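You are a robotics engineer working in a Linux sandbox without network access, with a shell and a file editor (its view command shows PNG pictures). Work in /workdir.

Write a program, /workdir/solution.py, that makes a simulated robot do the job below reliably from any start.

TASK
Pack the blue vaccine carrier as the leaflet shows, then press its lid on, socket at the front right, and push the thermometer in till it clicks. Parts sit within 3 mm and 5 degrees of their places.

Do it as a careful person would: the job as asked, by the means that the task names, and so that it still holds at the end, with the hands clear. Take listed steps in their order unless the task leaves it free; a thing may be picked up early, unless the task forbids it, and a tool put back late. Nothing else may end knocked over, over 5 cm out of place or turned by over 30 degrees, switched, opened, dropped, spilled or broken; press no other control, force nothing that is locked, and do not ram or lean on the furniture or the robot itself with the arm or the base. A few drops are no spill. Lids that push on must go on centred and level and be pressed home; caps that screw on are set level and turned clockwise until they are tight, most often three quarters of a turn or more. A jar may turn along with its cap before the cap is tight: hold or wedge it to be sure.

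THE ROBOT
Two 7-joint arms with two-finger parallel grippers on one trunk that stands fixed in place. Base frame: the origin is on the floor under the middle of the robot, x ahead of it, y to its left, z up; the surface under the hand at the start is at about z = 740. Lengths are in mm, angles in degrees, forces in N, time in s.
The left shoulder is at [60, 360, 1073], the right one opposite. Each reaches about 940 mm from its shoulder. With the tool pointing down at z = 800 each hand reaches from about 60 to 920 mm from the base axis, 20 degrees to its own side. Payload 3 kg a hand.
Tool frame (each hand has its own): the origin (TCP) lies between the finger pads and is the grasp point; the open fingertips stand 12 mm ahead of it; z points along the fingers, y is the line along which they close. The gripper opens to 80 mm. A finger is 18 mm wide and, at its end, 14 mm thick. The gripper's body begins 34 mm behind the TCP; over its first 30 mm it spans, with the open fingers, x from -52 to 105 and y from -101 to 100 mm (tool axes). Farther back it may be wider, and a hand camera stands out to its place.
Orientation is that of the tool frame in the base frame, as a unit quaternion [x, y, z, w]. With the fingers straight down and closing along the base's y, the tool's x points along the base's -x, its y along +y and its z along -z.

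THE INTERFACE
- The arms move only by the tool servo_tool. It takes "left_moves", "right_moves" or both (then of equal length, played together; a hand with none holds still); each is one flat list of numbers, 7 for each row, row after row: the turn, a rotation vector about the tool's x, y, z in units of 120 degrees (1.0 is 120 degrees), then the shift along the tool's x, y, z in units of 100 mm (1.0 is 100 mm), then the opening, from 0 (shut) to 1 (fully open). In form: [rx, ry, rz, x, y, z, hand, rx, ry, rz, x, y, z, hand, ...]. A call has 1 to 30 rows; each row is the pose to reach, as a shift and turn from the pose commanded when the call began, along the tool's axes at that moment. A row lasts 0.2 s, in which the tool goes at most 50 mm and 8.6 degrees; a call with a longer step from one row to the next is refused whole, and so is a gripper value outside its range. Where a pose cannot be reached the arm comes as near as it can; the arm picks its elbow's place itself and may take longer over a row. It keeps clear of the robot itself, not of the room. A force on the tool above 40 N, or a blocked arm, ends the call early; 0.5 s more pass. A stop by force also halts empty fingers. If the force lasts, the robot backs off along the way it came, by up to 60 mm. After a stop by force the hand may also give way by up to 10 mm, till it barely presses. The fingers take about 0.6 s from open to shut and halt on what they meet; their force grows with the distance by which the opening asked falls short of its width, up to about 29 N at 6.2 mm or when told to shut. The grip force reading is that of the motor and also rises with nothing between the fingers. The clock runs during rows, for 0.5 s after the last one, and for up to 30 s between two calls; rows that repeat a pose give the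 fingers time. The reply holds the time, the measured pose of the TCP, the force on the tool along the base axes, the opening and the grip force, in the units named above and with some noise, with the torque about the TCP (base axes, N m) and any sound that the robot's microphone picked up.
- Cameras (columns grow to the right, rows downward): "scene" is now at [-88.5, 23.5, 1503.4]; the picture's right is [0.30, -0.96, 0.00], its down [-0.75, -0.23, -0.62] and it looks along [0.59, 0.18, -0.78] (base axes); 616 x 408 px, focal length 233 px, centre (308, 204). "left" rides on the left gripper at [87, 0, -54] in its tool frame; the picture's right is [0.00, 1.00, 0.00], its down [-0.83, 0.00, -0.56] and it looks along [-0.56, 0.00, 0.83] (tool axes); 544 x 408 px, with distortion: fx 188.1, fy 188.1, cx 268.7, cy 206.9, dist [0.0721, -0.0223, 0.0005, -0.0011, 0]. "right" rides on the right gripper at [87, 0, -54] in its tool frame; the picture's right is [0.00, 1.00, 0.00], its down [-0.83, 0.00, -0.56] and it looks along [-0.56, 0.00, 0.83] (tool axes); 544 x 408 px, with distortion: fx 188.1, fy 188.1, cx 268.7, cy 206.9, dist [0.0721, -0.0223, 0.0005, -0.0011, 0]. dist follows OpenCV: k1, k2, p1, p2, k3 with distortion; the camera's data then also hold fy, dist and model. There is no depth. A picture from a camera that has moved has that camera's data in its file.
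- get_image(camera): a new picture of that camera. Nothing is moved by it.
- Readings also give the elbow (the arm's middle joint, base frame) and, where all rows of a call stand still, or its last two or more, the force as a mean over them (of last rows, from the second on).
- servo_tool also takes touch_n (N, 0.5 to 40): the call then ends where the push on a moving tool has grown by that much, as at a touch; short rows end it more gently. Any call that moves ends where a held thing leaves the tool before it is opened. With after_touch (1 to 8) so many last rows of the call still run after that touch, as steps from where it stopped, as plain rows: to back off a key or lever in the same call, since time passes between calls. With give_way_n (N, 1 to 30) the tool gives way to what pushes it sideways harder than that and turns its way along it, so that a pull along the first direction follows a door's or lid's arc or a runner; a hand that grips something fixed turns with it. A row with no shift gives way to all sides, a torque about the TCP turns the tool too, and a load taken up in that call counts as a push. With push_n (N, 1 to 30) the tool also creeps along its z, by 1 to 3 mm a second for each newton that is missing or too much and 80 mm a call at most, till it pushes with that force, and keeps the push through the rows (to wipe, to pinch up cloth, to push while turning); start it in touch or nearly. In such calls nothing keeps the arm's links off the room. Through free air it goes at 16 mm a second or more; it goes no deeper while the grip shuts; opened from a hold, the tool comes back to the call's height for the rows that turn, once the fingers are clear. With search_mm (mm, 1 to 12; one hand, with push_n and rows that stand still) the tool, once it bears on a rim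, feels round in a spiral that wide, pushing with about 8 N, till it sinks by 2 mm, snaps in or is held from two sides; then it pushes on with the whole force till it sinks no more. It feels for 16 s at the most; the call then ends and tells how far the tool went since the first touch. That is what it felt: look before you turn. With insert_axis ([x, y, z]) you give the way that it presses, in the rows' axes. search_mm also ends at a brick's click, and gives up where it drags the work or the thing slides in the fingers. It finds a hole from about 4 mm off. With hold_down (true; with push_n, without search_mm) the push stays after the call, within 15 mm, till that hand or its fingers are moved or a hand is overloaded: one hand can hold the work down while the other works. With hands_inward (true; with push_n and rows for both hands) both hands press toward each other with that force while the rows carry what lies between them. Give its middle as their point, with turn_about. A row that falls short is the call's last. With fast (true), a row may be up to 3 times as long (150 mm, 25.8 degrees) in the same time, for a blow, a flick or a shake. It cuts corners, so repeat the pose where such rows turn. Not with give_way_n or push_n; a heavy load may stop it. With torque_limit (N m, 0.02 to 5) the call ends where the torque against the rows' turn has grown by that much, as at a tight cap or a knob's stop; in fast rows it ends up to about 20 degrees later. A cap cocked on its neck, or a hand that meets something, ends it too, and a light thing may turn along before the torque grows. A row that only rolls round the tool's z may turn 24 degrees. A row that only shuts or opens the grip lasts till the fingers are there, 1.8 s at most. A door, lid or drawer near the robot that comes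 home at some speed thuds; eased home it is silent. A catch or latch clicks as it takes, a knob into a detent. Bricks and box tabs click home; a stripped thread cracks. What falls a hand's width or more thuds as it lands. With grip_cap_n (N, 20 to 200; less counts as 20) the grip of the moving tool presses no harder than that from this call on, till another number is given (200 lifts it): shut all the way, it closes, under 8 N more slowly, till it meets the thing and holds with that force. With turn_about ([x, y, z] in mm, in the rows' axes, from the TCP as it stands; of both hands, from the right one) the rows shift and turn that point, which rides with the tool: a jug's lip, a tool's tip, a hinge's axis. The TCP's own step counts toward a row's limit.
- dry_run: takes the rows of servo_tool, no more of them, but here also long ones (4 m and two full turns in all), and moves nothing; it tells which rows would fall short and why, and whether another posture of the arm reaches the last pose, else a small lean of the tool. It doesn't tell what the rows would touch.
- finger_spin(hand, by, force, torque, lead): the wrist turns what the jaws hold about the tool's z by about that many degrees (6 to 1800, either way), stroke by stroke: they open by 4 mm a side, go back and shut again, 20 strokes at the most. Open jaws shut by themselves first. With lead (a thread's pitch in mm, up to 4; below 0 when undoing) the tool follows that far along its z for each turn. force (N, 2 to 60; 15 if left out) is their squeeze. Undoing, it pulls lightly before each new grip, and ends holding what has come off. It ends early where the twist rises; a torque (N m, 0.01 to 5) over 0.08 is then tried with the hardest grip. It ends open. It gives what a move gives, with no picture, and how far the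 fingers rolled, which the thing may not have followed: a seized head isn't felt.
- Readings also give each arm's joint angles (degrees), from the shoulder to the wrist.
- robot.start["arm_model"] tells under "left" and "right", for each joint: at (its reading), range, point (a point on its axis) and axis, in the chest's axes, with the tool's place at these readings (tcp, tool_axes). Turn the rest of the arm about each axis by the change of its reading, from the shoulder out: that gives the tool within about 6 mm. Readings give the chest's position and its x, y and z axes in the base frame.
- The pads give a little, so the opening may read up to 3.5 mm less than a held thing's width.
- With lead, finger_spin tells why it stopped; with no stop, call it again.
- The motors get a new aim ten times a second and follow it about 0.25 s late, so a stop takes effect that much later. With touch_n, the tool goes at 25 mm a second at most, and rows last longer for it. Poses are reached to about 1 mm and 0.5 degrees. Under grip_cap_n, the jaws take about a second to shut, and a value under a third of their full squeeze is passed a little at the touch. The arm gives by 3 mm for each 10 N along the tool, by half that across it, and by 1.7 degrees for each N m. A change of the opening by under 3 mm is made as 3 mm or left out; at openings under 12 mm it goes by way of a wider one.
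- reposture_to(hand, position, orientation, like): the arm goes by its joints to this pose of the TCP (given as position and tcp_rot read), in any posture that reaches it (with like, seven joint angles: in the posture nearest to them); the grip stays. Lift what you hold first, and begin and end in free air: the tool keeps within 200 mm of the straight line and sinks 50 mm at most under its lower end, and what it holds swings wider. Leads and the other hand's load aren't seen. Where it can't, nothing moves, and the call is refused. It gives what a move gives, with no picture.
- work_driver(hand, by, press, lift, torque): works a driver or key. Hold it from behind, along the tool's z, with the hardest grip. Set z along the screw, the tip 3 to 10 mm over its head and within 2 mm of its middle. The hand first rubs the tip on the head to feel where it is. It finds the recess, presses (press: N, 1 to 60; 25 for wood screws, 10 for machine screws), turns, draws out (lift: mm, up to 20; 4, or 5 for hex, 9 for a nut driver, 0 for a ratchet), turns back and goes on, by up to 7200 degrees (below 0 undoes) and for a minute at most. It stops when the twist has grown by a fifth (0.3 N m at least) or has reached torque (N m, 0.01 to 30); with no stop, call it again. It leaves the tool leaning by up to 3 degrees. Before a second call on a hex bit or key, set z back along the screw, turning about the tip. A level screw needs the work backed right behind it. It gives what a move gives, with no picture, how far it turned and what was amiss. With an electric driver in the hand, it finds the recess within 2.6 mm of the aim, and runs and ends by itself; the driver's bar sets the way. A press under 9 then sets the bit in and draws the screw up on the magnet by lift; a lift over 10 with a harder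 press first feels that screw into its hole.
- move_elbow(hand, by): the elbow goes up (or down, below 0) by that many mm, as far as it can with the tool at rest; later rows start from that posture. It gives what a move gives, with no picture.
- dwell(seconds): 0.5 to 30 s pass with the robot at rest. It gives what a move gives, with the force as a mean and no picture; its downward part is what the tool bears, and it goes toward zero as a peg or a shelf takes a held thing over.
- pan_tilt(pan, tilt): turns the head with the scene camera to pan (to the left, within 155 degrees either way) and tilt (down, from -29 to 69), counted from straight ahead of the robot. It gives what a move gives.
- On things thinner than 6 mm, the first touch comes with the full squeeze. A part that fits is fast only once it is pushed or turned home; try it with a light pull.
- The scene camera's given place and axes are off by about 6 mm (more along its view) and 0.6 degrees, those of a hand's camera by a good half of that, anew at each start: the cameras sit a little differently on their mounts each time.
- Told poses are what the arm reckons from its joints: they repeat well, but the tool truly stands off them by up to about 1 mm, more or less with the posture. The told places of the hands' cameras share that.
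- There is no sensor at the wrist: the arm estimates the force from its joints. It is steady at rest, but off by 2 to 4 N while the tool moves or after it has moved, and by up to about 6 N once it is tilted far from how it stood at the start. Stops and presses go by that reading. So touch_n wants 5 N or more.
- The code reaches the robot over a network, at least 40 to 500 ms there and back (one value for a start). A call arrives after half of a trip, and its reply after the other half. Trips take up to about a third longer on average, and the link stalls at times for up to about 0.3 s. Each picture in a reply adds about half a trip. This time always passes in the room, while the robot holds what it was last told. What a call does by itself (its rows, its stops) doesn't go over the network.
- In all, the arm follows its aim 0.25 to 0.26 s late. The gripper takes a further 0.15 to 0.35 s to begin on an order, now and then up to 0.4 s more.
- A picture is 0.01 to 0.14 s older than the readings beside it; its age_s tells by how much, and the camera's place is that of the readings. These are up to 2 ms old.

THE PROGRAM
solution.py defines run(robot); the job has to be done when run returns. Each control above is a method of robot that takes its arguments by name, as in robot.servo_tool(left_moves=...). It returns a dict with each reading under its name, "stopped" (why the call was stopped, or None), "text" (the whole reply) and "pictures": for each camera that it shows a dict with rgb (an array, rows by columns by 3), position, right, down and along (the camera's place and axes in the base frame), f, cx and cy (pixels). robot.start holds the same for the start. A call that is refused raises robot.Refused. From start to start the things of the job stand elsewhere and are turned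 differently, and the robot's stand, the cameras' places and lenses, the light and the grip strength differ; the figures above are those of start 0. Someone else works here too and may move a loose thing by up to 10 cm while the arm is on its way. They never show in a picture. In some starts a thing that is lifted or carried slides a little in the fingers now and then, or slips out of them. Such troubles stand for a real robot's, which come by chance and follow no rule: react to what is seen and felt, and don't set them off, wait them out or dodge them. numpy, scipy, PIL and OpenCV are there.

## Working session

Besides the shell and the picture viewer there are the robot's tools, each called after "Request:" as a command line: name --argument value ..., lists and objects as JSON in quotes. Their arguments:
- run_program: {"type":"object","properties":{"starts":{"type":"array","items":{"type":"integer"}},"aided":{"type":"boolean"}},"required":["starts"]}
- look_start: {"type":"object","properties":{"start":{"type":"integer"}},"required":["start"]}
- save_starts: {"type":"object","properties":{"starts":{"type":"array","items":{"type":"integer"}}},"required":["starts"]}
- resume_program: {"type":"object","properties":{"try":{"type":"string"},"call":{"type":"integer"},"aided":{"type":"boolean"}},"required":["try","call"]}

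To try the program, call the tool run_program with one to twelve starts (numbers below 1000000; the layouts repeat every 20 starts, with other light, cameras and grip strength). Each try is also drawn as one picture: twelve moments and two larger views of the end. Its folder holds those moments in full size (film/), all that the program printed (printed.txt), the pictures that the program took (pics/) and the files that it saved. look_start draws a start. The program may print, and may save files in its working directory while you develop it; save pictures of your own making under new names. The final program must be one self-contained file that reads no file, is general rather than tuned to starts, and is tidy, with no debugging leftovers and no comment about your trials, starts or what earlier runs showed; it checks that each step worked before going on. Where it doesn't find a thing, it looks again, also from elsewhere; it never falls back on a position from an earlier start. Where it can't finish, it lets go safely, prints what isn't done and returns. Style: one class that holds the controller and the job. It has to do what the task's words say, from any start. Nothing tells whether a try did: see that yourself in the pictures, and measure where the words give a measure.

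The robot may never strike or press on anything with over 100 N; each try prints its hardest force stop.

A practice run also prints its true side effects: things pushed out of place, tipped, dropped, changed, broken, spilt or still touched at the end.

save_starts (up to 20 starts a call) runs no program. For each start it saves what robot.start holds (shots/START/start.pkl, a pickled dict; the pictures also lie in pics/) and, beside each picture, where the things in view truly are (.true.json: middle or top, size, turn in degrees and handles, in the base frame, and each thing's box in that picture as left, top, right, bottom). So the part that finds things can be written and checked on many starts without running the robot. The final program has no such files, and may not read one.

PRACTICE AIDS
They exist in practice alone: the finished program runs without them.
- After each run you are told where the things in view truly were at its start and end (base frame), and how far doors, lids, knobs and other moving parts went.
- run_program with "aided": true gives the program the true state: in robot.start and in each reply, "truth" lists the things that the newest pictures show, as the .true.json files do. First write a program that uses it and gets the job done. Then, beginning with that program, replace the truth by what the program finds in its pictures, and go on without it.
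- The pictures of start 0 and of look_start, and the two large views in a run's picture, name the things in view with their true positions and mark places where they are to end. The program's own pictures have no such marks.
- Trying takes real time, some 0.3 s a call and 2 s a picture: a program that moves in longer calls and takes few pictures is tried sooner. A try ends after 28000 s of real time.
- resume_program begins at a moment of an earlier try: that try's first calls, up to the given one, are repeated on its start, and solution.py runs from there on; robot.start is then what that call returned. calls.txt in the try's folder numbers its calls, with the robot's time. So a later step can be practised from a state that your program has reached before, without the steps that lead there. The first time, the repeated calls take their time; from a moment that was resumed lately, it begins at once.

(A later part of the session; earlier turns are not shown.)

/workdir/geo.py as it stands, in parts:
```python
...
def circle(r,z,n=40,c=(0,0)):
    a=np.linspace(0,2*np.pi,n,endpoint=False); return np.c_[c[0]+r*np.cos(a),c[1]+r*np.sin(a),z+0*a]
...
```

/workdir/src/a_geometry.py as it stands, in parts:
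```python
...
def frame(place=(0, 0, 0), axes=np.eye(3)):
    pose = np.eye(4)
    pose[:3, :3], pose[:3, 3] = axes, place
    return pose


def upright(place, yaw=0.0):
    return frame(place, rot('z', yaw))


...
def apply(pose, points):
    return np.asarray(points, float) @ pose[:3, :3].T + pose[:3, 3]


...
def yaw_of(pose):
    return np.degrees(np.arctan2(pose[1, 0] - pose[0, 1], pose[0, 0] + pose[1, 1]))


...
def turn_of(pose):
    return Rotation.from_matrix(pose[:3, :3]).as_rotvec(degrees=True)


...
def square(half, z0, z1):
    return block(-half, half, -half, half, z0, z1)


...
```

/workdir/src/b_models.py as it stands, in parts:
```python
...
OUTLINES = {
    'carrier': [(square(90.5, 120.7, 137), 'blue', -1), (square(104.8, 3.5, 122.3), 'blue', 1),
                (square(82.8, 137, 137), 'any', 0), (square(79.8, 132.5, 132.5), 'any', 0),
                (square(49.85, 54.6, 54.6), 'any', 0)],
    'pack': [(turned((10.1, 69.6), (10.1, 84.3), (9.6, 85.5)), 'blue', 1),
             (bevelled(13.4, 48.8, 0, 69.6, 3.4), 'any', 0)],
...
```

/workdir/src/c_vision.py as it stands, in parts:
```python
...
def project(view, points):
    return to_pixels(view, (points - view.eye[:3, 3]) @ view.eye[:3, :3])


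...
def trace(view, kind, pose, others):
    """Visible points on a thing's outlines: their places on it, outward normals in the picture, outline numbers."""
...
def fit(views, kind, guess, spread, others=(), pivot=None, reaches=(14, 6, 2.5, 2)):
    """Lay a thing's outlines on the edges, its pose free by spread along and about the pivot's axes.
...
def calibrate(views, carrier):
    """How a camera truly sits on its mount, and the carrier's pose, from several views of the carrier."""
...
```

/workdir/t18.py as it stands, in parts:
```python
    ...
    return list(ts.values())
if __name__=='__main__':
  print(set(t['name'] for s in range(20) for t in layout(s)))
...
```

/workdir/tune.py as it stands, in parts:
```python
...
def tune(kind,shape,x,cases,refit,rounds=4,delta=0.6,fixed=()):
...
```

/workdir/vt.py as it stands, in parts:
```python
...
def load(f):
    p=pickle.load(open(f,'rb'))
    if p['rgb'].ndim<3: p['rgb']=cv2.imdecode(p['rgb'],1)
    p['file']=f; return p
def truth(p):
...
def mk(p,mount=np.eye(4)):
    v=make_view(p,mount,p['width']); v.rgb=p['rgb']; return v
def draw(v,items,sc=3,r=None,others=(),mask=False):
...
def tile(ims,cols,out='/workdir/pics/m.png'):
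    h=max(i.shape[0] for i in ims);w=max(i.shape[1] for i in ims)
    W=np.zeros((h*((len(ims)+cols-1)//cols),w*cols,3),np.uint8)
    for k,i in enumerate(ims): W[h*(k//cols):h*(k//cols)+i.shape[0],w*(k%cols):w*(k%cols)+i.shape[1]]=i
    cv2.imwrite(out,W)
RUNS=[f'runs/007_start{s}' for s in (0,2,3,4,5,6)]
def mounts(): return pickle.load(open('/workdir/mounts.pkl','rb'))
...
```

```bash
cd /workdir && cat > show.py <<'EOF'
# python3 show.py run_dir n1 n2 ... : pictures with the program's belief drawn in
from vt import *
def one(f,sc=1.5):
    p=load(f); v=mk(p,p['mount']); items=list(p['things'])
    if 'plan' in p and p['tag'].endswith('align'): items=[(p['plan']['kind'],p['tcp']@p['plan']['held'])]+items
    im=v.rgb[:,:,::-1].astype(np.float32); im=(255*(im/np.percentile(im,99.5)).clip(0,1)**0.75).astype(np.uint8); im=cv2.resize(im,None,fx=sc,fy=sc,interpolation=cv2.INTER_CUBIC)
    cols=[(0,0,255),(0,255,0),(0,255,255),(255,0,255),(255,255,0),(0,128,255)]
    if not RAW:
      for k,T in items:
        P,n,num=trace(v,k,T,[o for o in items if o[1] is not T])
        if len(P):
          for u,i in zip(project(v,apply(T,P)),num): cv2.circle(im,tuple(int(round(x)) for x in ((u+.5)*sc-.5)),1,cols[i%6],-1)
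    im=np.ascontiguousarray(im[::-1,::-1]); cv2.putText(im,os.path.basename(f)[:-4]+' '+p['hand'],(5,18),0,0.6,(255,255,255),2); return im
RAW='raw' in sys.argv; args=[a for a in sys.argv[1:] if a!='raw']
if __name__=='__main__':
    fs=[]; d=None
    for a in args:
        if a.isdigit(): fs+=glob.glob(f'{d}/p{int(a):03d}_*.pkl')
        else: d=a if '/' in a else 'runs/'+a
    tile([one(f,1.5 if len(fs)<5 else 1) for f in fs],2 if len(fs)<5 else 3)
EOF
python3 show.py 008_start3 60 21 39 121
```

```text
(no output)
```

View /workdir/pics/m.png

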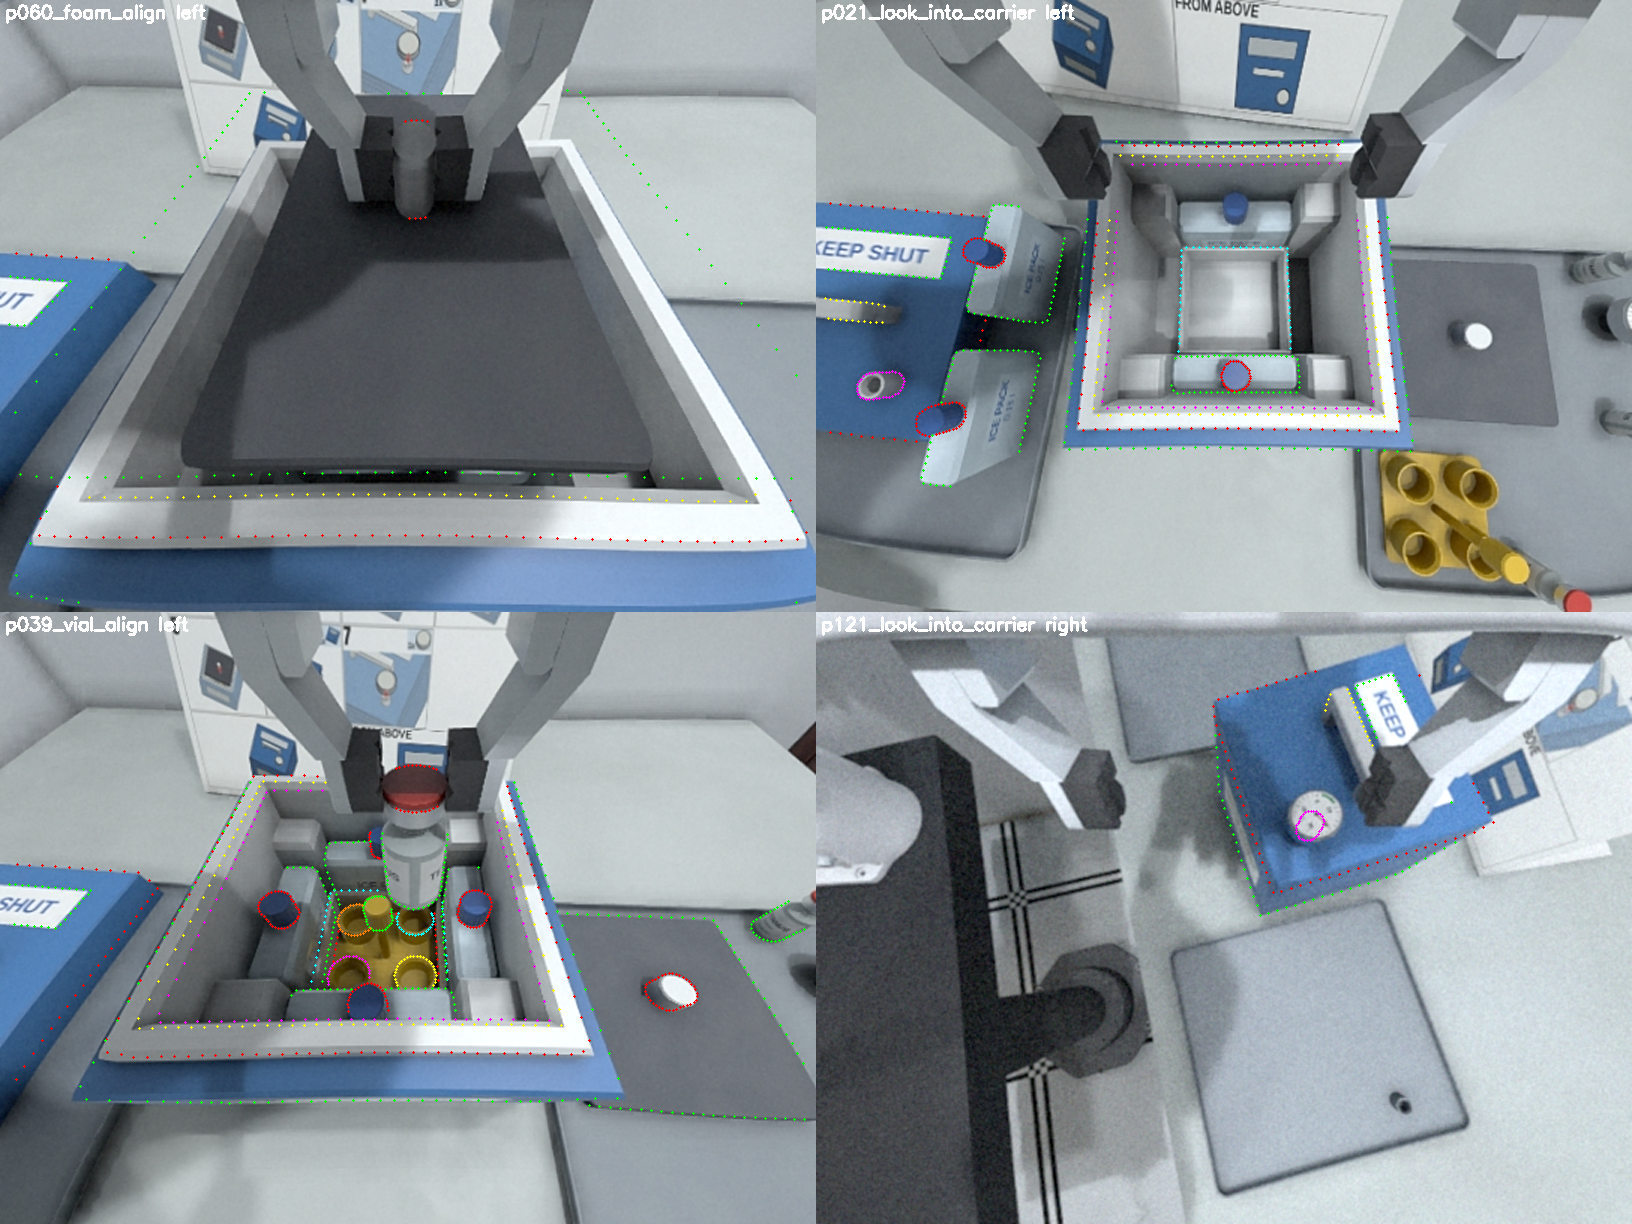

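```bash
cd /workdir && cat > t20.py <<'EOF'
from vt import *
d=sys.argv[1]; hand=sys.argv[2]
ps=[p for p in map(load,sorted(glob.glob(d+'/p0*_*.pkl'))) if p['hand']==hand and (p['tag'] in('calibrate_camera','look_into_carrier') or p['tag'] in('pack_align','vial_align','rack_align'))]
print(len(ps), ps[0]['f'],ps[0]['cx'],ps[0]['cy'],ps[0]['dist'], {k:v for k,v in ps[0].items() if k in('fy','model','age_s')})
M=ps[-1]['mount']; C=ps[-1]['carrier']
print([t for t in ps[0]['truth'] if 'insul' in t['name']]); print(C[:3,3],yaw_of(C))
for p in ps:
    v=mk(p,M); oth=[t for t in p['things'][1:]]
    if 'plan' in p and p['tag'].endswith('align'): oth.append((p['plan']['kind'],p['tcp']@p['plan']['held']))
    T,q=fit([v],'carrier',C,(5,5,5,0,0,1),oth,reaches=(6,3,2.5,2,2))
    T2,q2=fit([v],'carrier',C,(5,5,5,2,2,1),oth,reaches=(6,3,2.5,2,2))
    print(os.path.basename(p['file'])[:24].ljust(24),'eye',(v.eye[:3,3]-C[:3,3]).round(),'d',(T-C)[:3,3],round(q,2),'| top',apply(T2,(0,0,137))-apply(C,(0,0,137)),turn_of(inv(C)@T2),round(q2,2))
EOF
python3 t20.py runs/008_start3 left; python3 t20.py runs/008_start3 right
```

```text
24 188.1 268.7 206.9 [ 0.07 -0.02  0.   -0.    0.  ] {'fy': 188.1, 'model': 'radial', 'age_s': 0.038}
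[{'name': 'insulated carrier', 'centre': [691.0, 187.0, 808.0], 'size': [210.0, 210.0, 137.0], 'yaw': -87.0, 'tilt': 0, 'foot_top_z': [740.0, 877.0]}]
[690.01 186.97 740.83] 2.837804541919927
p002_calibrate_camera.pk eye [-38. -39. 315.] d [0.26 0.17 0.58] 0.84 | top [0.27 0.09 0.59] [ 0.11  0.   -0.02] 0.84
p003_calibrate_camera.pk eye [-55.  13. 285.] d [ 0.61 -0.12  0.5 ] 0.76 | top [0.59 0.13 0.43] [-0.23  0.   -0.04] 0.76
p004_calibrate_camera.pk eye [-129.   33.  294.] d [-0.04  0.04 -0.08] 0.6 | top [ 0.01  0.39 -0.14] [-0.37  0.01 -0.09] 0.6
p005_calibrate_camera.pk eye [-13.  46. 316.] d [ 0.23 -0.51  0.12] 0.79 | top [ 0.25 -0.32  0.21] [-0.25  0.03 -0.02] 0.81
p006_calibrate_camera.pk eye [ 49.  88. 294.] d [0.23 0.07 0.59] 0.43 | top [0.49 0.24 0.62] [-0.26  0.35 -0.02] 0.45
p016_pack_align.pkl      eye [-148.   -7.  282.] d [ 0.13 -0.12  0.26] 0.65 | top [ 0.11 -0.07  0.29] [-0.04 -0.03 -0.09] 0.65
p017_look_into_carrier.p eye [-48.   3. 311.] d [0.43 0.01 0.32] 0.81 | top [0.38 0.09 0.34] [-0.08 -0.05 -0.02] 0.81
p020_pack_align.pkl      eye [-18.   0. 282.] d [-0.59 -0.07  0.3 ] 0.83 | top [-0.46  0.16  0.27] [-0.22  0.03 -0.03] 0.83
p021_look_into_carrier.p eye [-49.   2. 311.] d [0.38 0.2  0.46] 0.81 | top [0.36 0.32 0.47] [-0.14 -0.03 -0.03] 0.81
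p022_look_into_carrier.p eye [-29. -16. 311.] d [0.32 0.18 0.52] 0.86 | top [0.31 0.11 0.52] [ 0.09 -0.01 -0.03] 0.86
p025_pack_align.pkl      eye [ -6. 148. 281.] d [ 0.07 -0.3   0.27] 0.69 | top [ 0.24 -0.25  0.34] [-0.07  0.17  0.  ] 0.71
p026_look_into_carrier.p eye [ -1.  33. 310.] d [ 0.14 -0.7   0.18] 0.84 | top [ 0.18 -0.58  0.24] [-0.16  0.05  0.01] 0.85
p029_pack_align.pkl      eye [  1.  17. 282.] d [ 0.36 -0.17 -0.13] 0.8 | top [ 0.63  0.03 -0.1 ] [-0.13  0.26 -0.05] 0.8
p030_look_into_carrier.p eye [ -0.  34. 311.] d [ 0.22 -0.38  0.2 ] 0.85 | top [ 0.31 -0.33  0.22] [-0.08  0.1   0.03] 0.85
p035_rack_align.pkl      eye [-85.  -5. 278.] d [-0.1   0.07  0.41] 0.63 | top [-0.08 -0.14  0.36] [0.2  0.03 0.  ] 0.63
p036_look_into_carrier.p eye [-48.   3. 310.] d [ 0.31 -0.01  0.41] 0.82 | top [0.3  0.06 0.4 ] [-0.08 -0.01 -0.04] 0.82
p039_vial_align.pkl      eye [-108.  -30.  255.] d [-0.06  0.15  0.27] 0.58 | top [-0.13  0.95  0.76] [-0.9  -0.26 -0.15] 0.57
p040_look_into_carrier.p eye [-49.   3. 310.] d [0.51 0.08 0.4 ] 0.81 | top [0.47 0.17 0.4 ] [-0.1  -0.06 -0.03] 0.81
p043_vial_align.pkl      eye [-109.   21.  256.] d [-0.01  0.12  0.24] 0.62 | top [-0.05 -0.18  0.55] [ 0.33 -0.29 -0.  ] 0.59
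p044_look_into_carrier.p eye [-49.   3. 310.] d [0.24 0.11 0.45] 0.82 | top [0.15 0.21 0.51] [-0.11 -0.13 -0.03] 0.82
p047_vial_align.pkl      eye [-55. -27. 254.] d [0.17 0.15 0.23] 0.6 | top [0.2  0.31 0.22] [-0.16  0.05 -0.06] 0.63
p048_look_into_carrier.p eye [-49.   3. 309.] d [ 0.18 -0.11  0.44] 0.83 | top [ 0.13 -0.02  0.47] [-0.1  -0.06 -0.01] 0.83
p056_vial_align.pkl      eye [-58.  23. 255.] d [-0.01  0.01  0.06] 0.63 | top [-0.05  0.11  0.12] [-0.13 -0.05 -0.  ] 0.5
p057_look_into_carrier.p eye [-49.   3. 310.] d [0.63 0.05 0.44] 0.75 | top [0.58 0.08 0.46] [-0.04 -0.07 -0.06] 0.74
6 188.1 268.7 206.9 [ 0.07 -0.02  0.   -0.    0.  ] {'fy': 188.1, 'model': 'radial', 'age_s': 0.025}
[{'name': 'insulated carrier', 'centre': [691.0, 187.0, 808.0], 'size': [210.0, 210.0, 137.0], 'yaw': -87.0, 'tilt': 0, 'foot_top_z': [740.0, 877.0]}]
[690.24 186.84 740.97] 2.8099707884496796
p007_calibrate_camera.pk eye [-151.  -71.  318.] d [ 0.72 -0.25  0.65] 0.61 | top [ 0.95 -0.4   0.5 ] [0.22 0.12 0.19] 0.63
p008_calibrate_camera.pk eye [-182. -151.  287.] d [ 1.8   0.74 -0.44] 0.52 | top [ 1.68  0.54 -0.03] [ 0.16 -0.13 -0.07] 0.53
p009_calibrate_camera.pk eye [-117.  -95.  298.] d [ 0.38  0.05 -0.05] 0.45 | top [0.74 0.   0.2 ] [-0.14  0.32  0.06] 0.43
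p010_calibrate_camera.pk eye [-100. -140.  318.] d [ 0.44  0.86 -0.19] 0.56 | top [ 0.71  0.82 -0.24] [-0.    0.14 -0.08] 0.56
p011_calibrate_camera.pk eye [  17. -113.  298.] d [0.25 0.24 0.13] 0.74 | top [0.39 0.1  0.13] [0.16 0.13 0.06] 0.74
p051_vial_align.pkl      eye [-257. -186.  260.] d [ 0.83  0.78 -0.14] 0.3 | top [ 0.86  0.75 -0.23] [-0.03  0.12  0.19] 0.31
```

```bash
cd /workdir && cat > t21.py <<'EOF'
from vt import *
ims=[]
for n in sys.argv[2:]:
    p=load(glob.glob(f'runs/{sys.argv[1]}/p{int(n):03d}_*')[0]); M=load(sorted(glob.glob(f'runs/{sys.argv[1]}/p*_pack_pre*'))[0])['mount'] if p['hand']=='left' else p['mount']
    v=mk(p,M); oth=[t for t in p['things'][1:]]
    if 'plan' in p and p['tag'].endswith('align'): oth.append((p['plan']['kind'],p['tcp']@p['plan']['held']))
    T,q=fit([v],'carrier',p['carrier'],(5,5,5,0,0,1),oth,reaches=(6,3,2.5,2,2))
    ims.append(draw(v,[('carrier',T)],sc=3,others=oth))
tile(ims,1)
EOF
python3 t21.py 008_start3 39
```

```text
(no output)
```

View /workdir/pics/m.png

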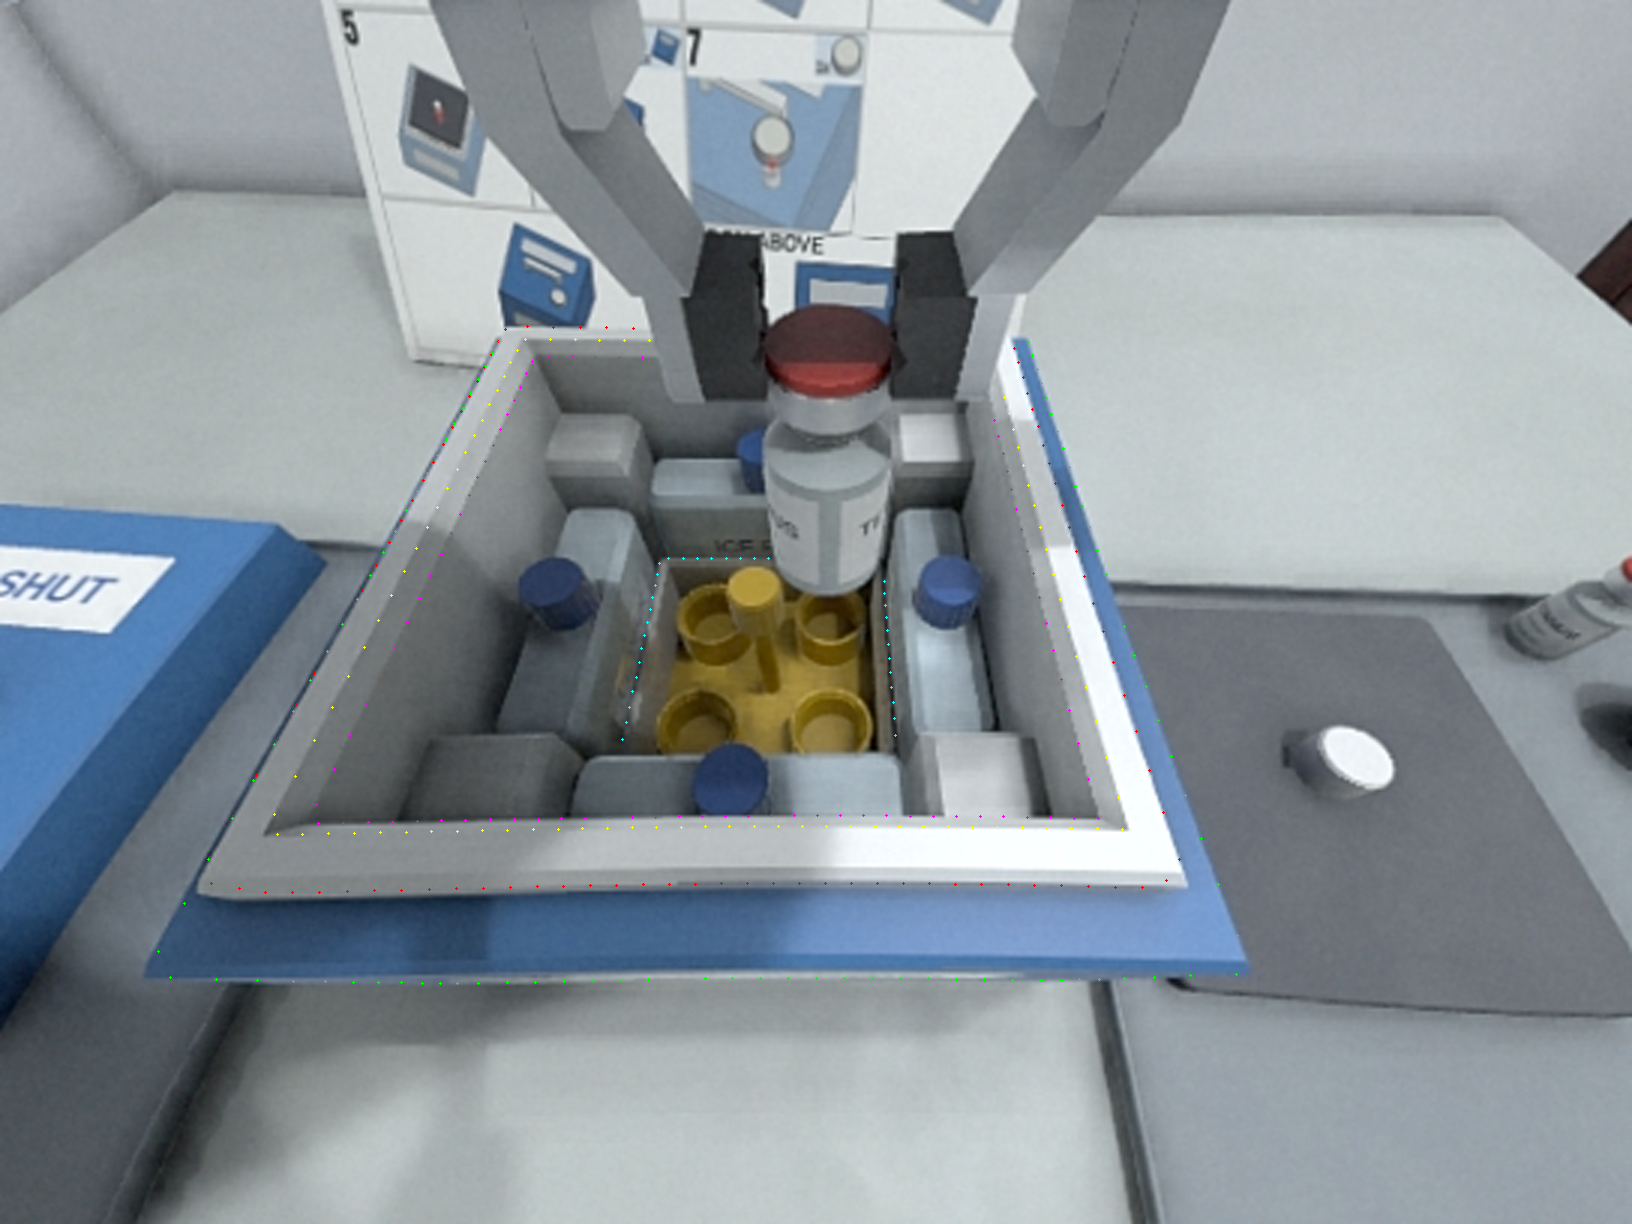

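```bash
cd /workdir && cat > t22.py <<'EOF'
from vt import *
import vt
p=load('runs/008_start3/p060_foam_align.pkl'); v=mk(p,p['mount'])
held=p['tcp']@np.diag([1,(p['width']+1.1)/24,1,1])@p['plan']['held']
oth=list(p['things'][1:])+[('foam',held)]
T,q=fit([v],'carrier',p['carrier'],(4,4,1,0,0,1.5),oth,reaches=(6,3,2.5,2,2)); print(q,fit.parts)
ims=[draw(v,[('carrier',T)],sc=2,others=oth)]
p=load('runs/008_start3/p004_calibrate_camera.pkl'); 
p=load('runs/008_start3/p037_vial_pre.pkl'); v=mk(p,p['mount']); ims.append(draw(v,[('carrier',T)],sc=2))
p=load('runs/008_start3/p028_pack_at.pkl'); v=mk(p,p['mount']); ims.append(draw(v,[('carrier',T)],sc=2))
p=load('runs/008_start3/p034_rack_at.pkl'); v=mk(p,p['mount']); ims.append(draw(v,[('carrier',T)],sc=2))
tile(ims,2)
EOF
python3 t22.py; cat tune.py | head -60
```

```text
0.18419983316144486 [np.float64(0.047229129656226235), np.float64(0.7184036374092102)]
from vt import *
import vt
def tune(kind,shape,x,cases,refit,rounds=4,delta=0.6,fixed=()):
    # cases: list of dict(views,pose,others); refit(case) updates pose
    def score(x):
        shape(x); s=0;n=0
        for c in cases:
            e=measure(c['views'],kind,c['pose'],c.get('others',()),2)
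            if e is None: continue
            o,t=nearest_edges(e); s+=(t*np.exp(-o**2/1.0)).mean(); n+=1
        return s/n
    for r in range(rounds):
        shape(x)
        for c in cases: refit(c)
        s0=score(x)
        for k in x:
            if k in fixed: continue
            d=delta*(2 if 'z' in k else 1)*(2 if r==0 else 1)
            a,b=score({**x,k:x[k]-d}),score({**x,k:x[k]+d}); cv=a+b-2*s0
            m=np.clip(0.5*(a-b)/cv,-1.5,1.5) if cv<-1e-5 else (np.sign(b-a) if abs(b-a)>3e-4 else 0)
            s1=score({**x,k:x[k]+m*d})
            if s1>s0: x[k]=round(float(x[k]+m*d),2); s0=s1
        print(r,round(s0,3),x,flush=True)
    shape(x); W=[];N=[];O=[]
    for c in cases:
        refit(c); e=measure(c['views'],kind,c['pose'],c.get('others',()),2)
        if e is None: continue
        o,t=nearest_edges(e); W.append(t*np.exp(-o**2/1.0)); N.append(e.numbers); O.append(np.where(t>.5,o,np.nan))
    W,N,O=map(np.concatenate,(W,N,O)); print('support',np.array([W[N==i].mean() for i in np.unique(N)]),'offset',np.array([np.nanmedian(O[N==i]) for i in np.unique(N)]))
    return x
```

View /workdir/pics/m.png

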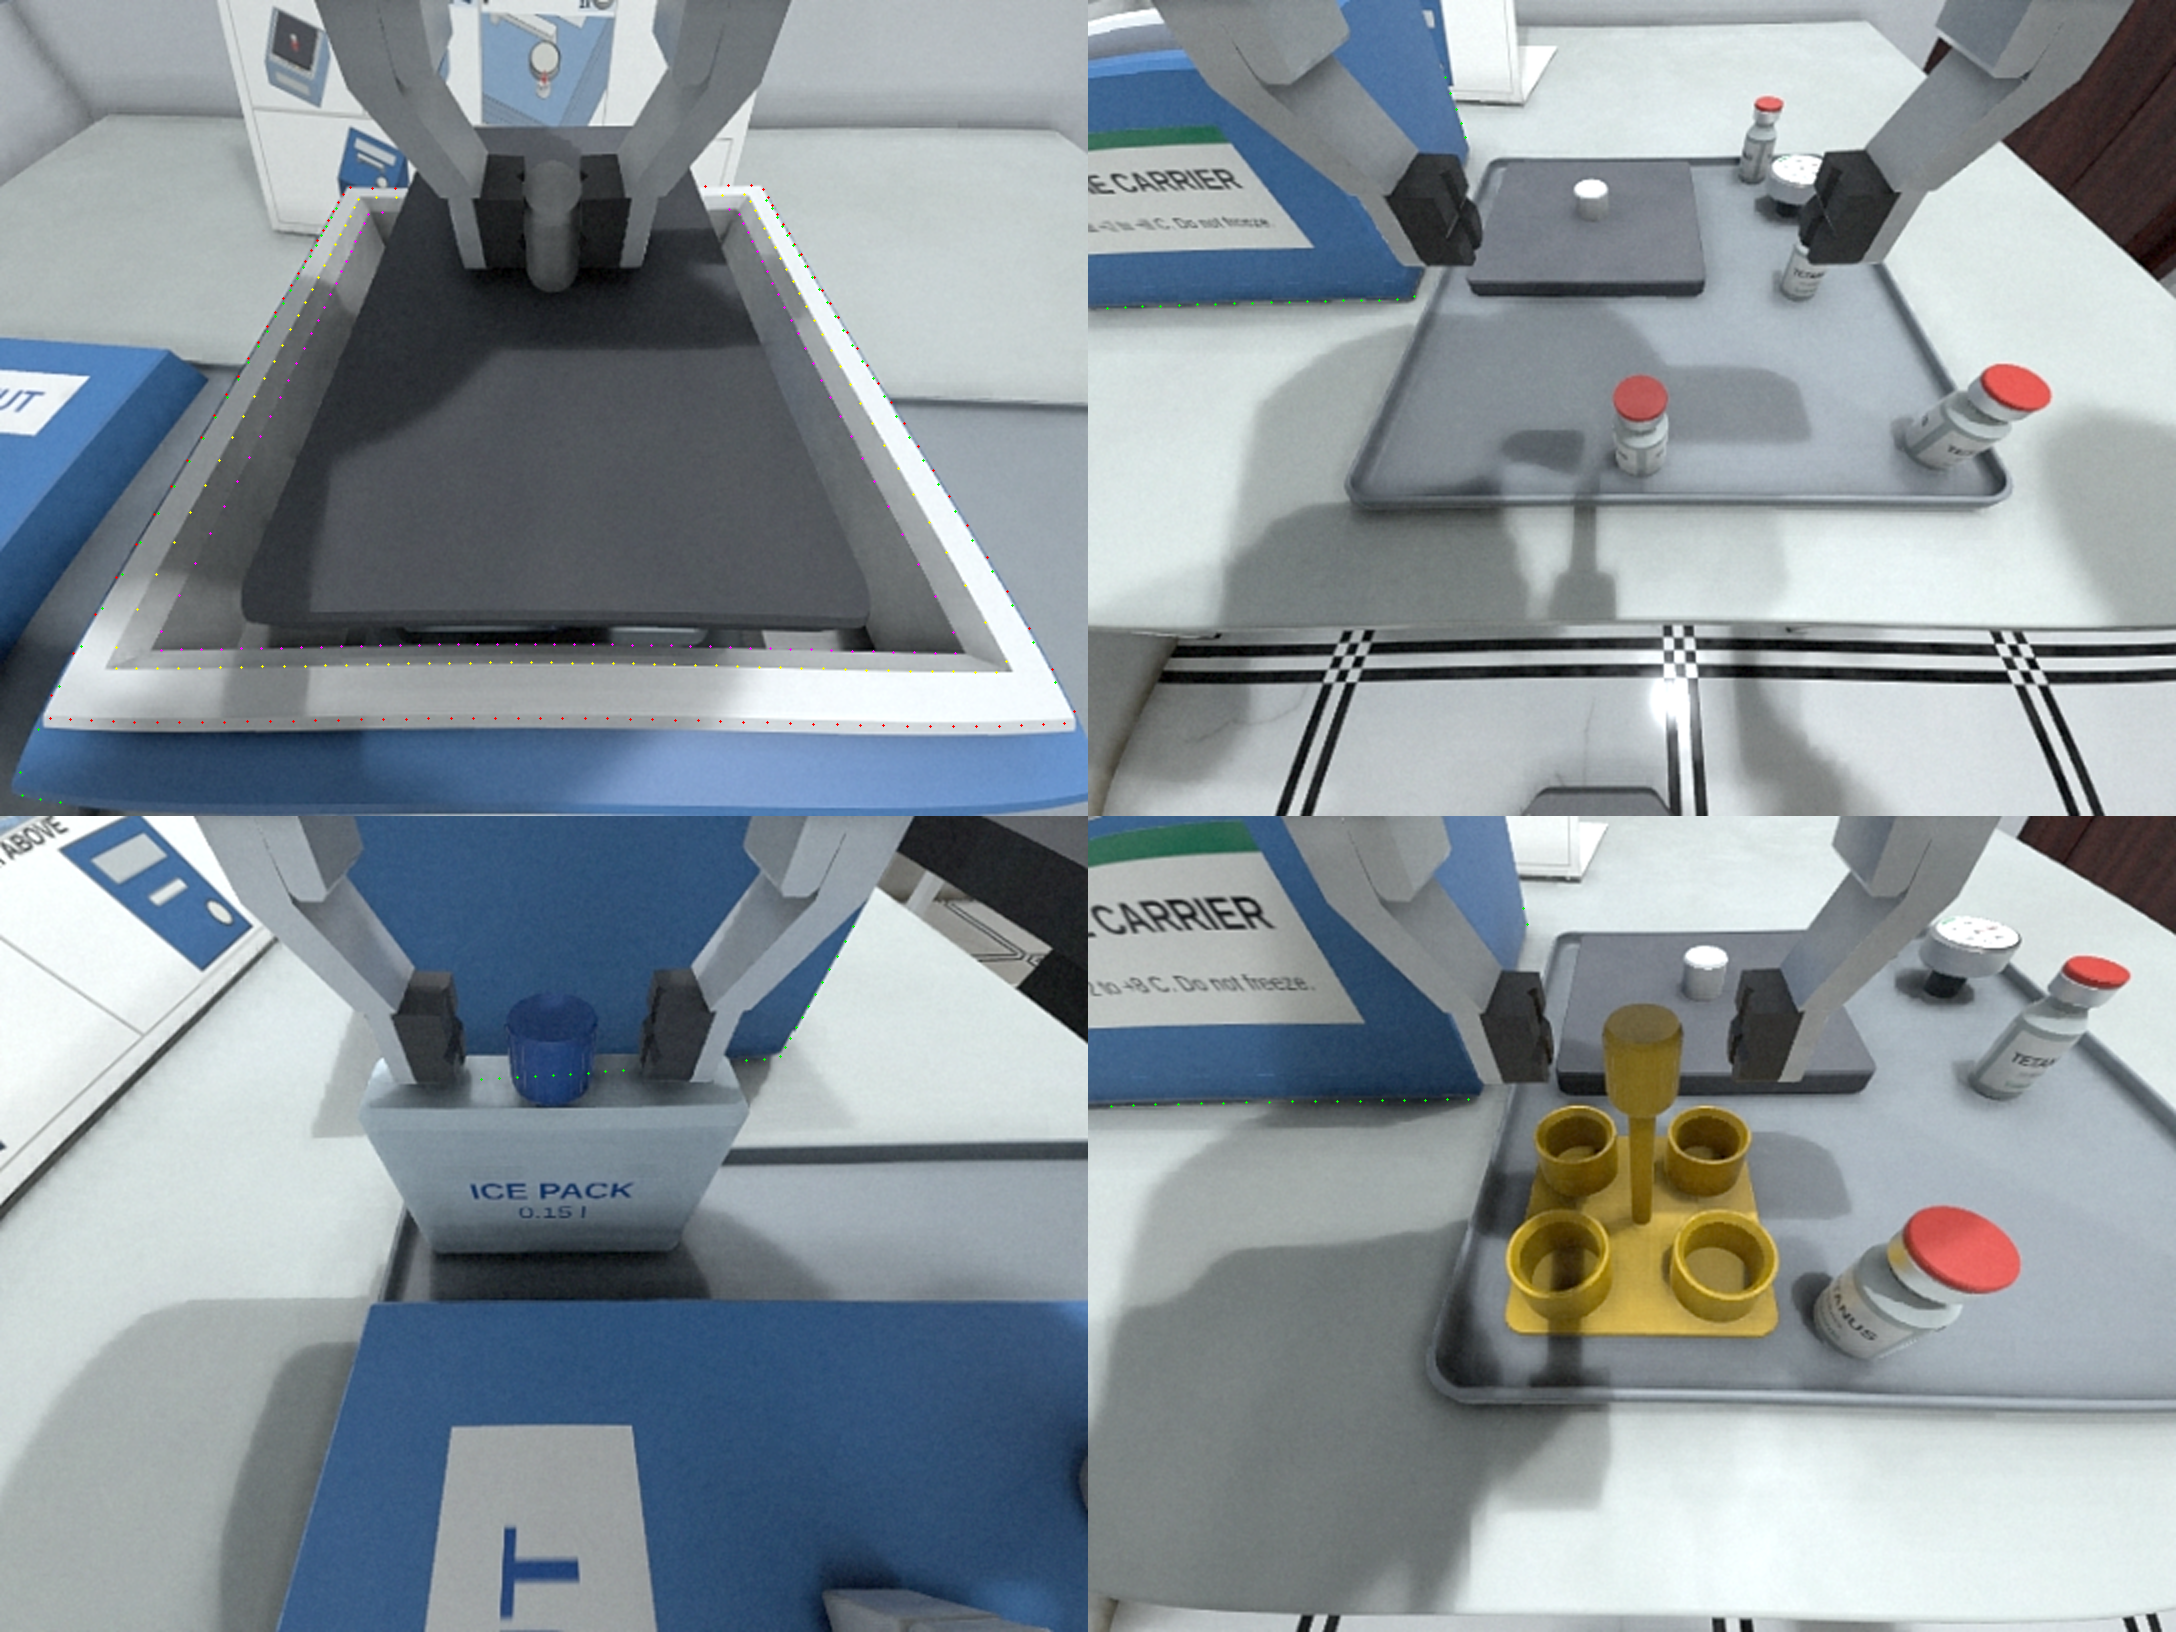

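```bash
cd /workdir && cat > t23.py <<'EOF'
from tune import *
cases=[]
for f in sorted(glob.glob('runs/008_start3/p*.pkl')):
    p=load(f)
    if p['hand']!='left' or p['tag'] not in('pack_align','vial_align','rack_align','foam_align','look_into_carrier','calibrate_camera') or int(f.split('/p')[1][:3])>62: continue
    M=load('runs/008_start3/p014_pack_pre.pkl')['mount']@frame((0,0,1.0))
    v=mk(p,M); oth=list(p['things'][1:])
    if 'plan' in p and p['tag'].endswith('align'):
        k=p['plan']['kind']; oth.append((k,p['tcp']@np.diag([1,(p['width']+1.1)/24 if k=='foam' else 1,1,1])@p['plan']['held']))
    cases.append(dict(views=[v],pose=upright((690.3,187,740),2.85),others=oth))
def shape(x):
    OUTLINES['carrier'][:]=[(np.vstack([square(x['a'],137,137),square(x['b'],x['zb'],x['zb']),square(x['c'],121,121)]),'blue',-1),(square(x['o'],3.5,x['zo']),'blue',1),
      (square(x['i'],137,137),'any',0),(square(x['j'],x['zj'],x['zj']),'any',0),(square(x['f'],x['zf'],x['zf']),'any',0)]
import tune as tn
_m=tn.measure
tn.measure=lambda views,kind,pose,others,reach:_m(views,kind,pose,pose,others,reach)
def re(c): c['pose'],c['q']=fit(c['views'],'carrier',c['pose'],(2,2,0.5,0,0,1),c['others'],reaches=(3,2.5,2))
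tune('carrier',shape,dict(a=90.1,b=92,zb=130,c=91,o=104.8,zo=122.3,i=82.8,j=79.8,zj=132.5,f=49.85,zf=54.6),cases,re,rounds=5,delta=0.4)
print(np.array([c['q'] for c in cases])); print(np.array([c['pose'][:3,3] for c in cases]).std(0),np.array([c['pose'][:3,3] for c in cases]).mean(0))
EOF
python3 t23.py
```

```text
0 0.734 {'a': 90.23, 'b': 92.19, 'zb': 131.32, 'c': 90.85, 'o': 104.85, 'zo': 122.3, 'i': 82.85, 'j': 79.86, 'zj': 132.5, 'f': 50.2, 'zf': 53.88}
1 0.747 {'a': 90.18, 'b': 92.19, 'zb': 131.75, 'c': 90.81, 'o': 104.85, 'zo': 122.33, 'i': 82.89, 'j': 79.9, 'zj': 132.5, 'f': 50.34, 'zf': 53.45}
2 0.748 {'a': 90.18, 'b': 92.19, 'zb': 131.95, 'c': 90.79, 'o': 104.85, 'zo': 122.35, 'i': 82.91, 'j': 79.92, 'zj': 132.5, 'f': 50.34, 'zf': 53.29}
3 0.749 {'a': 90.18, 'b': 92.19, 'zb': 131.95, 'c': 90.78, 'o': 104.85, 'zo': 122.37, 'i': 82.92, 'j': 79.92, 'zj': 132.5, 'f': 50.54, 'zf': 52.9}
4 0.752 {'a': 90.18, 'b': 92.19, 'zb': 132.11, 'c': 90.78, 'o': 104.85, 'zo': 122.38, 'i': 82.93, 'j': 79.92, 'zj': 132.5, 'f': 50.81, 'zf': 52.11}
support [0.68 0.68 0.87 0.82 0.65] offset [ 0.01  0.01  0.01  0.03 -0.18]
[0.84 0.8  0.58 0.81 0.61 0.68 0.84 0.81 0.83 0.86 0.71 0.85 0.81 0.85 0.83 0.84 0.59 0.84 0.64 0.84 0.64 0.84 0.65 0.8  0.62 0.62 0.62]
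[0.25 0.44 0.15] [690.54 186.87 740.17]
```

```bash
cd /workdir && python3 - <<'EOF'
import re
s=open('src/b_models.py').read()
s=s.replace("""'carrier': [(square(90.5, 120.7, 137), 'blue', -1), (square(104.8, 3.5, 122.3), 'blue', 1),
                (square(82.8, 137, 137), 'any', 0), (square(79.8, 132.5, 132.5), 'any', 0),
                (square(49.85, 54.6, 54.6), 'any', 0)],""","""'carrier': [(np.vstack([square(90.2, 121, 137), square(92.2, 132, 132)]), 'blue', -1),
                (square(104.85, 3.5, 122.3), 'blue', 1), (square(82.9, 137, 137), 'any', 0),
                (square(79.9, 132.5, 132.5), 'any', 0), (square(50.3, 53.5, 53.5), 'any', 0)],""")
open('src/b_models.py','w').write(s)
EOF
cat > t24.py <<'EOF'
from vt import *
ims=[]
for n in (17,21,22,26,30,36,40,57):
    p=load(glob.glob(f'runs/008_start3/p{n:03d}_*')[0]); q=load(glob.glob(f'runs/008_start3/p{n+(2 if n==21 else 1):03d}_*')[0]); v=mk(p,p['mount'])
    new=[t for t in q['things'][1:] if norm(t[1][:2,3]-q['carrier'][:2,3])<100][-1]
    T,qq=fit([v],new[0],new[1],(1,1,1,.5,.5,1),p['things'],reaches=(3,2,2)); print(n,new[0],qq,fit.parts)
    ims.append(draw(v,[(new[0],T)],sc=4,r=60,others=p['things']))
tile(ims,4)
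EOF
python3 t24.py
cat > t25.py <<'EOF'
from vt import *
for d in RUNS+['runs/008_start3']:
  for hand in('left','right'):
    ps=[p for p in map(load,sorted(glob.glob(d+'/p*_cal*.pkl'))) if p['hand']==hand]
    if not ps: print(d,glob.glob(d+'/p00[1-3]*')); continue
    C=[t for t in truth(ps[0]) if t[0]=='carrier'][0][1]; vs=[mk(p) for p in ps]
    M,T=calibrate(vs,fit(vs,'carrier',C,(5,5,0,0,0,2))[0]); print(d,hand,M[:3,3],turn_of(M),(T-C)[:3,3],np.array([fit([v],'carrier',T,(1,1,1,0,0,.5),reaches=(2,2))[1] for v in vs]), mounts()[d,hand][:3,3] if d in RUNS else '')
EOF
python3 t25.py
```

```text
17 pack 0.48855780044014446 [np.float64(0.632766625820062), np.float64(0.37721446522495206)]
21 pack 0.1436338465326783 [np.float64(0.7521603413117237), np.float64(0.027428569065199956)]
22 pack 0.3171842504026267 [np.float64(0.7065416971842448), np.float64(0.14239194813896627)]
26 pack 0.5463680724523461 [np.float64(0.6250608444213868), np.float64(0.47758241979087274)]
30 pack 0.4992286399808959 [np.float64(0.48938927283653844), np.float64(0.509265831538609)]
36 rack 0.4762936108537611 [np.float64(0.39975770314534503), np.float64(0.5674827575683594)]
40 vial 0.42714589241264805 [np.float64(0.6393883353785464), np.float64(0.2853564935572007)]
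57 vial 0.42844201882023514 [np.float64(0.6982218768145587), np.float64(0.2629000459398542)]
runs/007_start0 left [ 0.39 -1.55  3.73] [-0.03  0.58  0.24] [-0.05 -0.13  0.  ] [0.82 0.84 0.54 0.74 0.58] [ 0.41 -1.69  3.36]
runs/007_start0 right [ 1.21 -0.89  5.  ] [ 0.06 -0.1  -0.15] [-0.02 -0.46  0.  ] [0.82 0.86 0.65 0.78 0.66] [ 1.01 -1.    4.77]
runs/007_start2 left [1.69 4.54 2.97] [-0.26  0.02  0.12] [0.23 0.68 0.  ] [0.85 0.84 0.64 0.8  0.68] [1.76 4.5  2.92]
runs/007_start2 right [ 0.83 -1.26 -3.42] [ 0.16  0.14 -0.02] [0.08 0.72 0.  ] [0.75 0.69 0.65 0.79 0.67] [ 0.92 -1.23 -3.49]
runs/007_start3 left [ 0.35 -1.67  8.86] [0.08 0.42 0.15] [-0.91 -0.17  0.  ] [0.84 0.81 0.59 0.81 0.68] [ 0.17 -1.77  8.97]
runs/007_start3 right [5.07 3.12 6.61] [-0.16  0.44  0.04] [-0.45  0.19  0.  ] [0.65 0.6  0.61 0.61 0.75] [5.07 2.78 6.54]
runs/007_start4 left [0.94 1.64 2.46] [ 0.02  0.15 -0.05] [ 0.6  -0.67  0.  ] [0.83 0.84 0.58 0.79 0.68] [0.63 1.48 2.52]
runs/007_start4 right [ 2.35 -0.07  2.67] [ 0.09 -0.06  0.04] [0.3 0.1 0. ] [0.82 0.7  0.58 0.8  0.74] [ 2.44 -0.11  2.64]
runs/007_start5 left [ 3.33  2.27 -0.48] [-0.12  0.04 -0.  ] [-0.06 -0.98  0.  ] [0.83 0.85 0.59 0.78 0.61] [ 3.13  1.99 -0.94]
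runs/007_start5 right [-1.74 -0.63 -1.16] [-0.16  0.16 -0.26] [ 0.41 -0.54  0.  ] [0.77 0.68 0.56 0.75 0.61] [-1.98 -0.41 -1.38]
runs/007_start6 left [ 1.92  3.27 -1.07] [0.19 0.07 0.06] [ 0.37 -0.45  0.  ] [0.85 0.85 0.53 0.78 0.57] [ 2.05  3.28 -1.22]
runs/007_start6 right [2.36 1.95 2.65] [-0.18 -0.16  0.02] [-0.45 -0.01  0.  ] [0.81 0.85 0.64 0.79 0.68] [2.26 1.95 2.79]
runs/008_start3 left [ 0.55 -1.56  8.96] [0.13 0.37 0.31] [-0.89 -0.14  0.  ] [0.84 0.78 0.59 0.81 0.64] 
runs/008_start3 right [5.44 2.75 6.72] [-0.24  0.36  0.23] [-0.42  0.02  0.  ] [0.62 0.58 0.61 0.58 0.76] 
```

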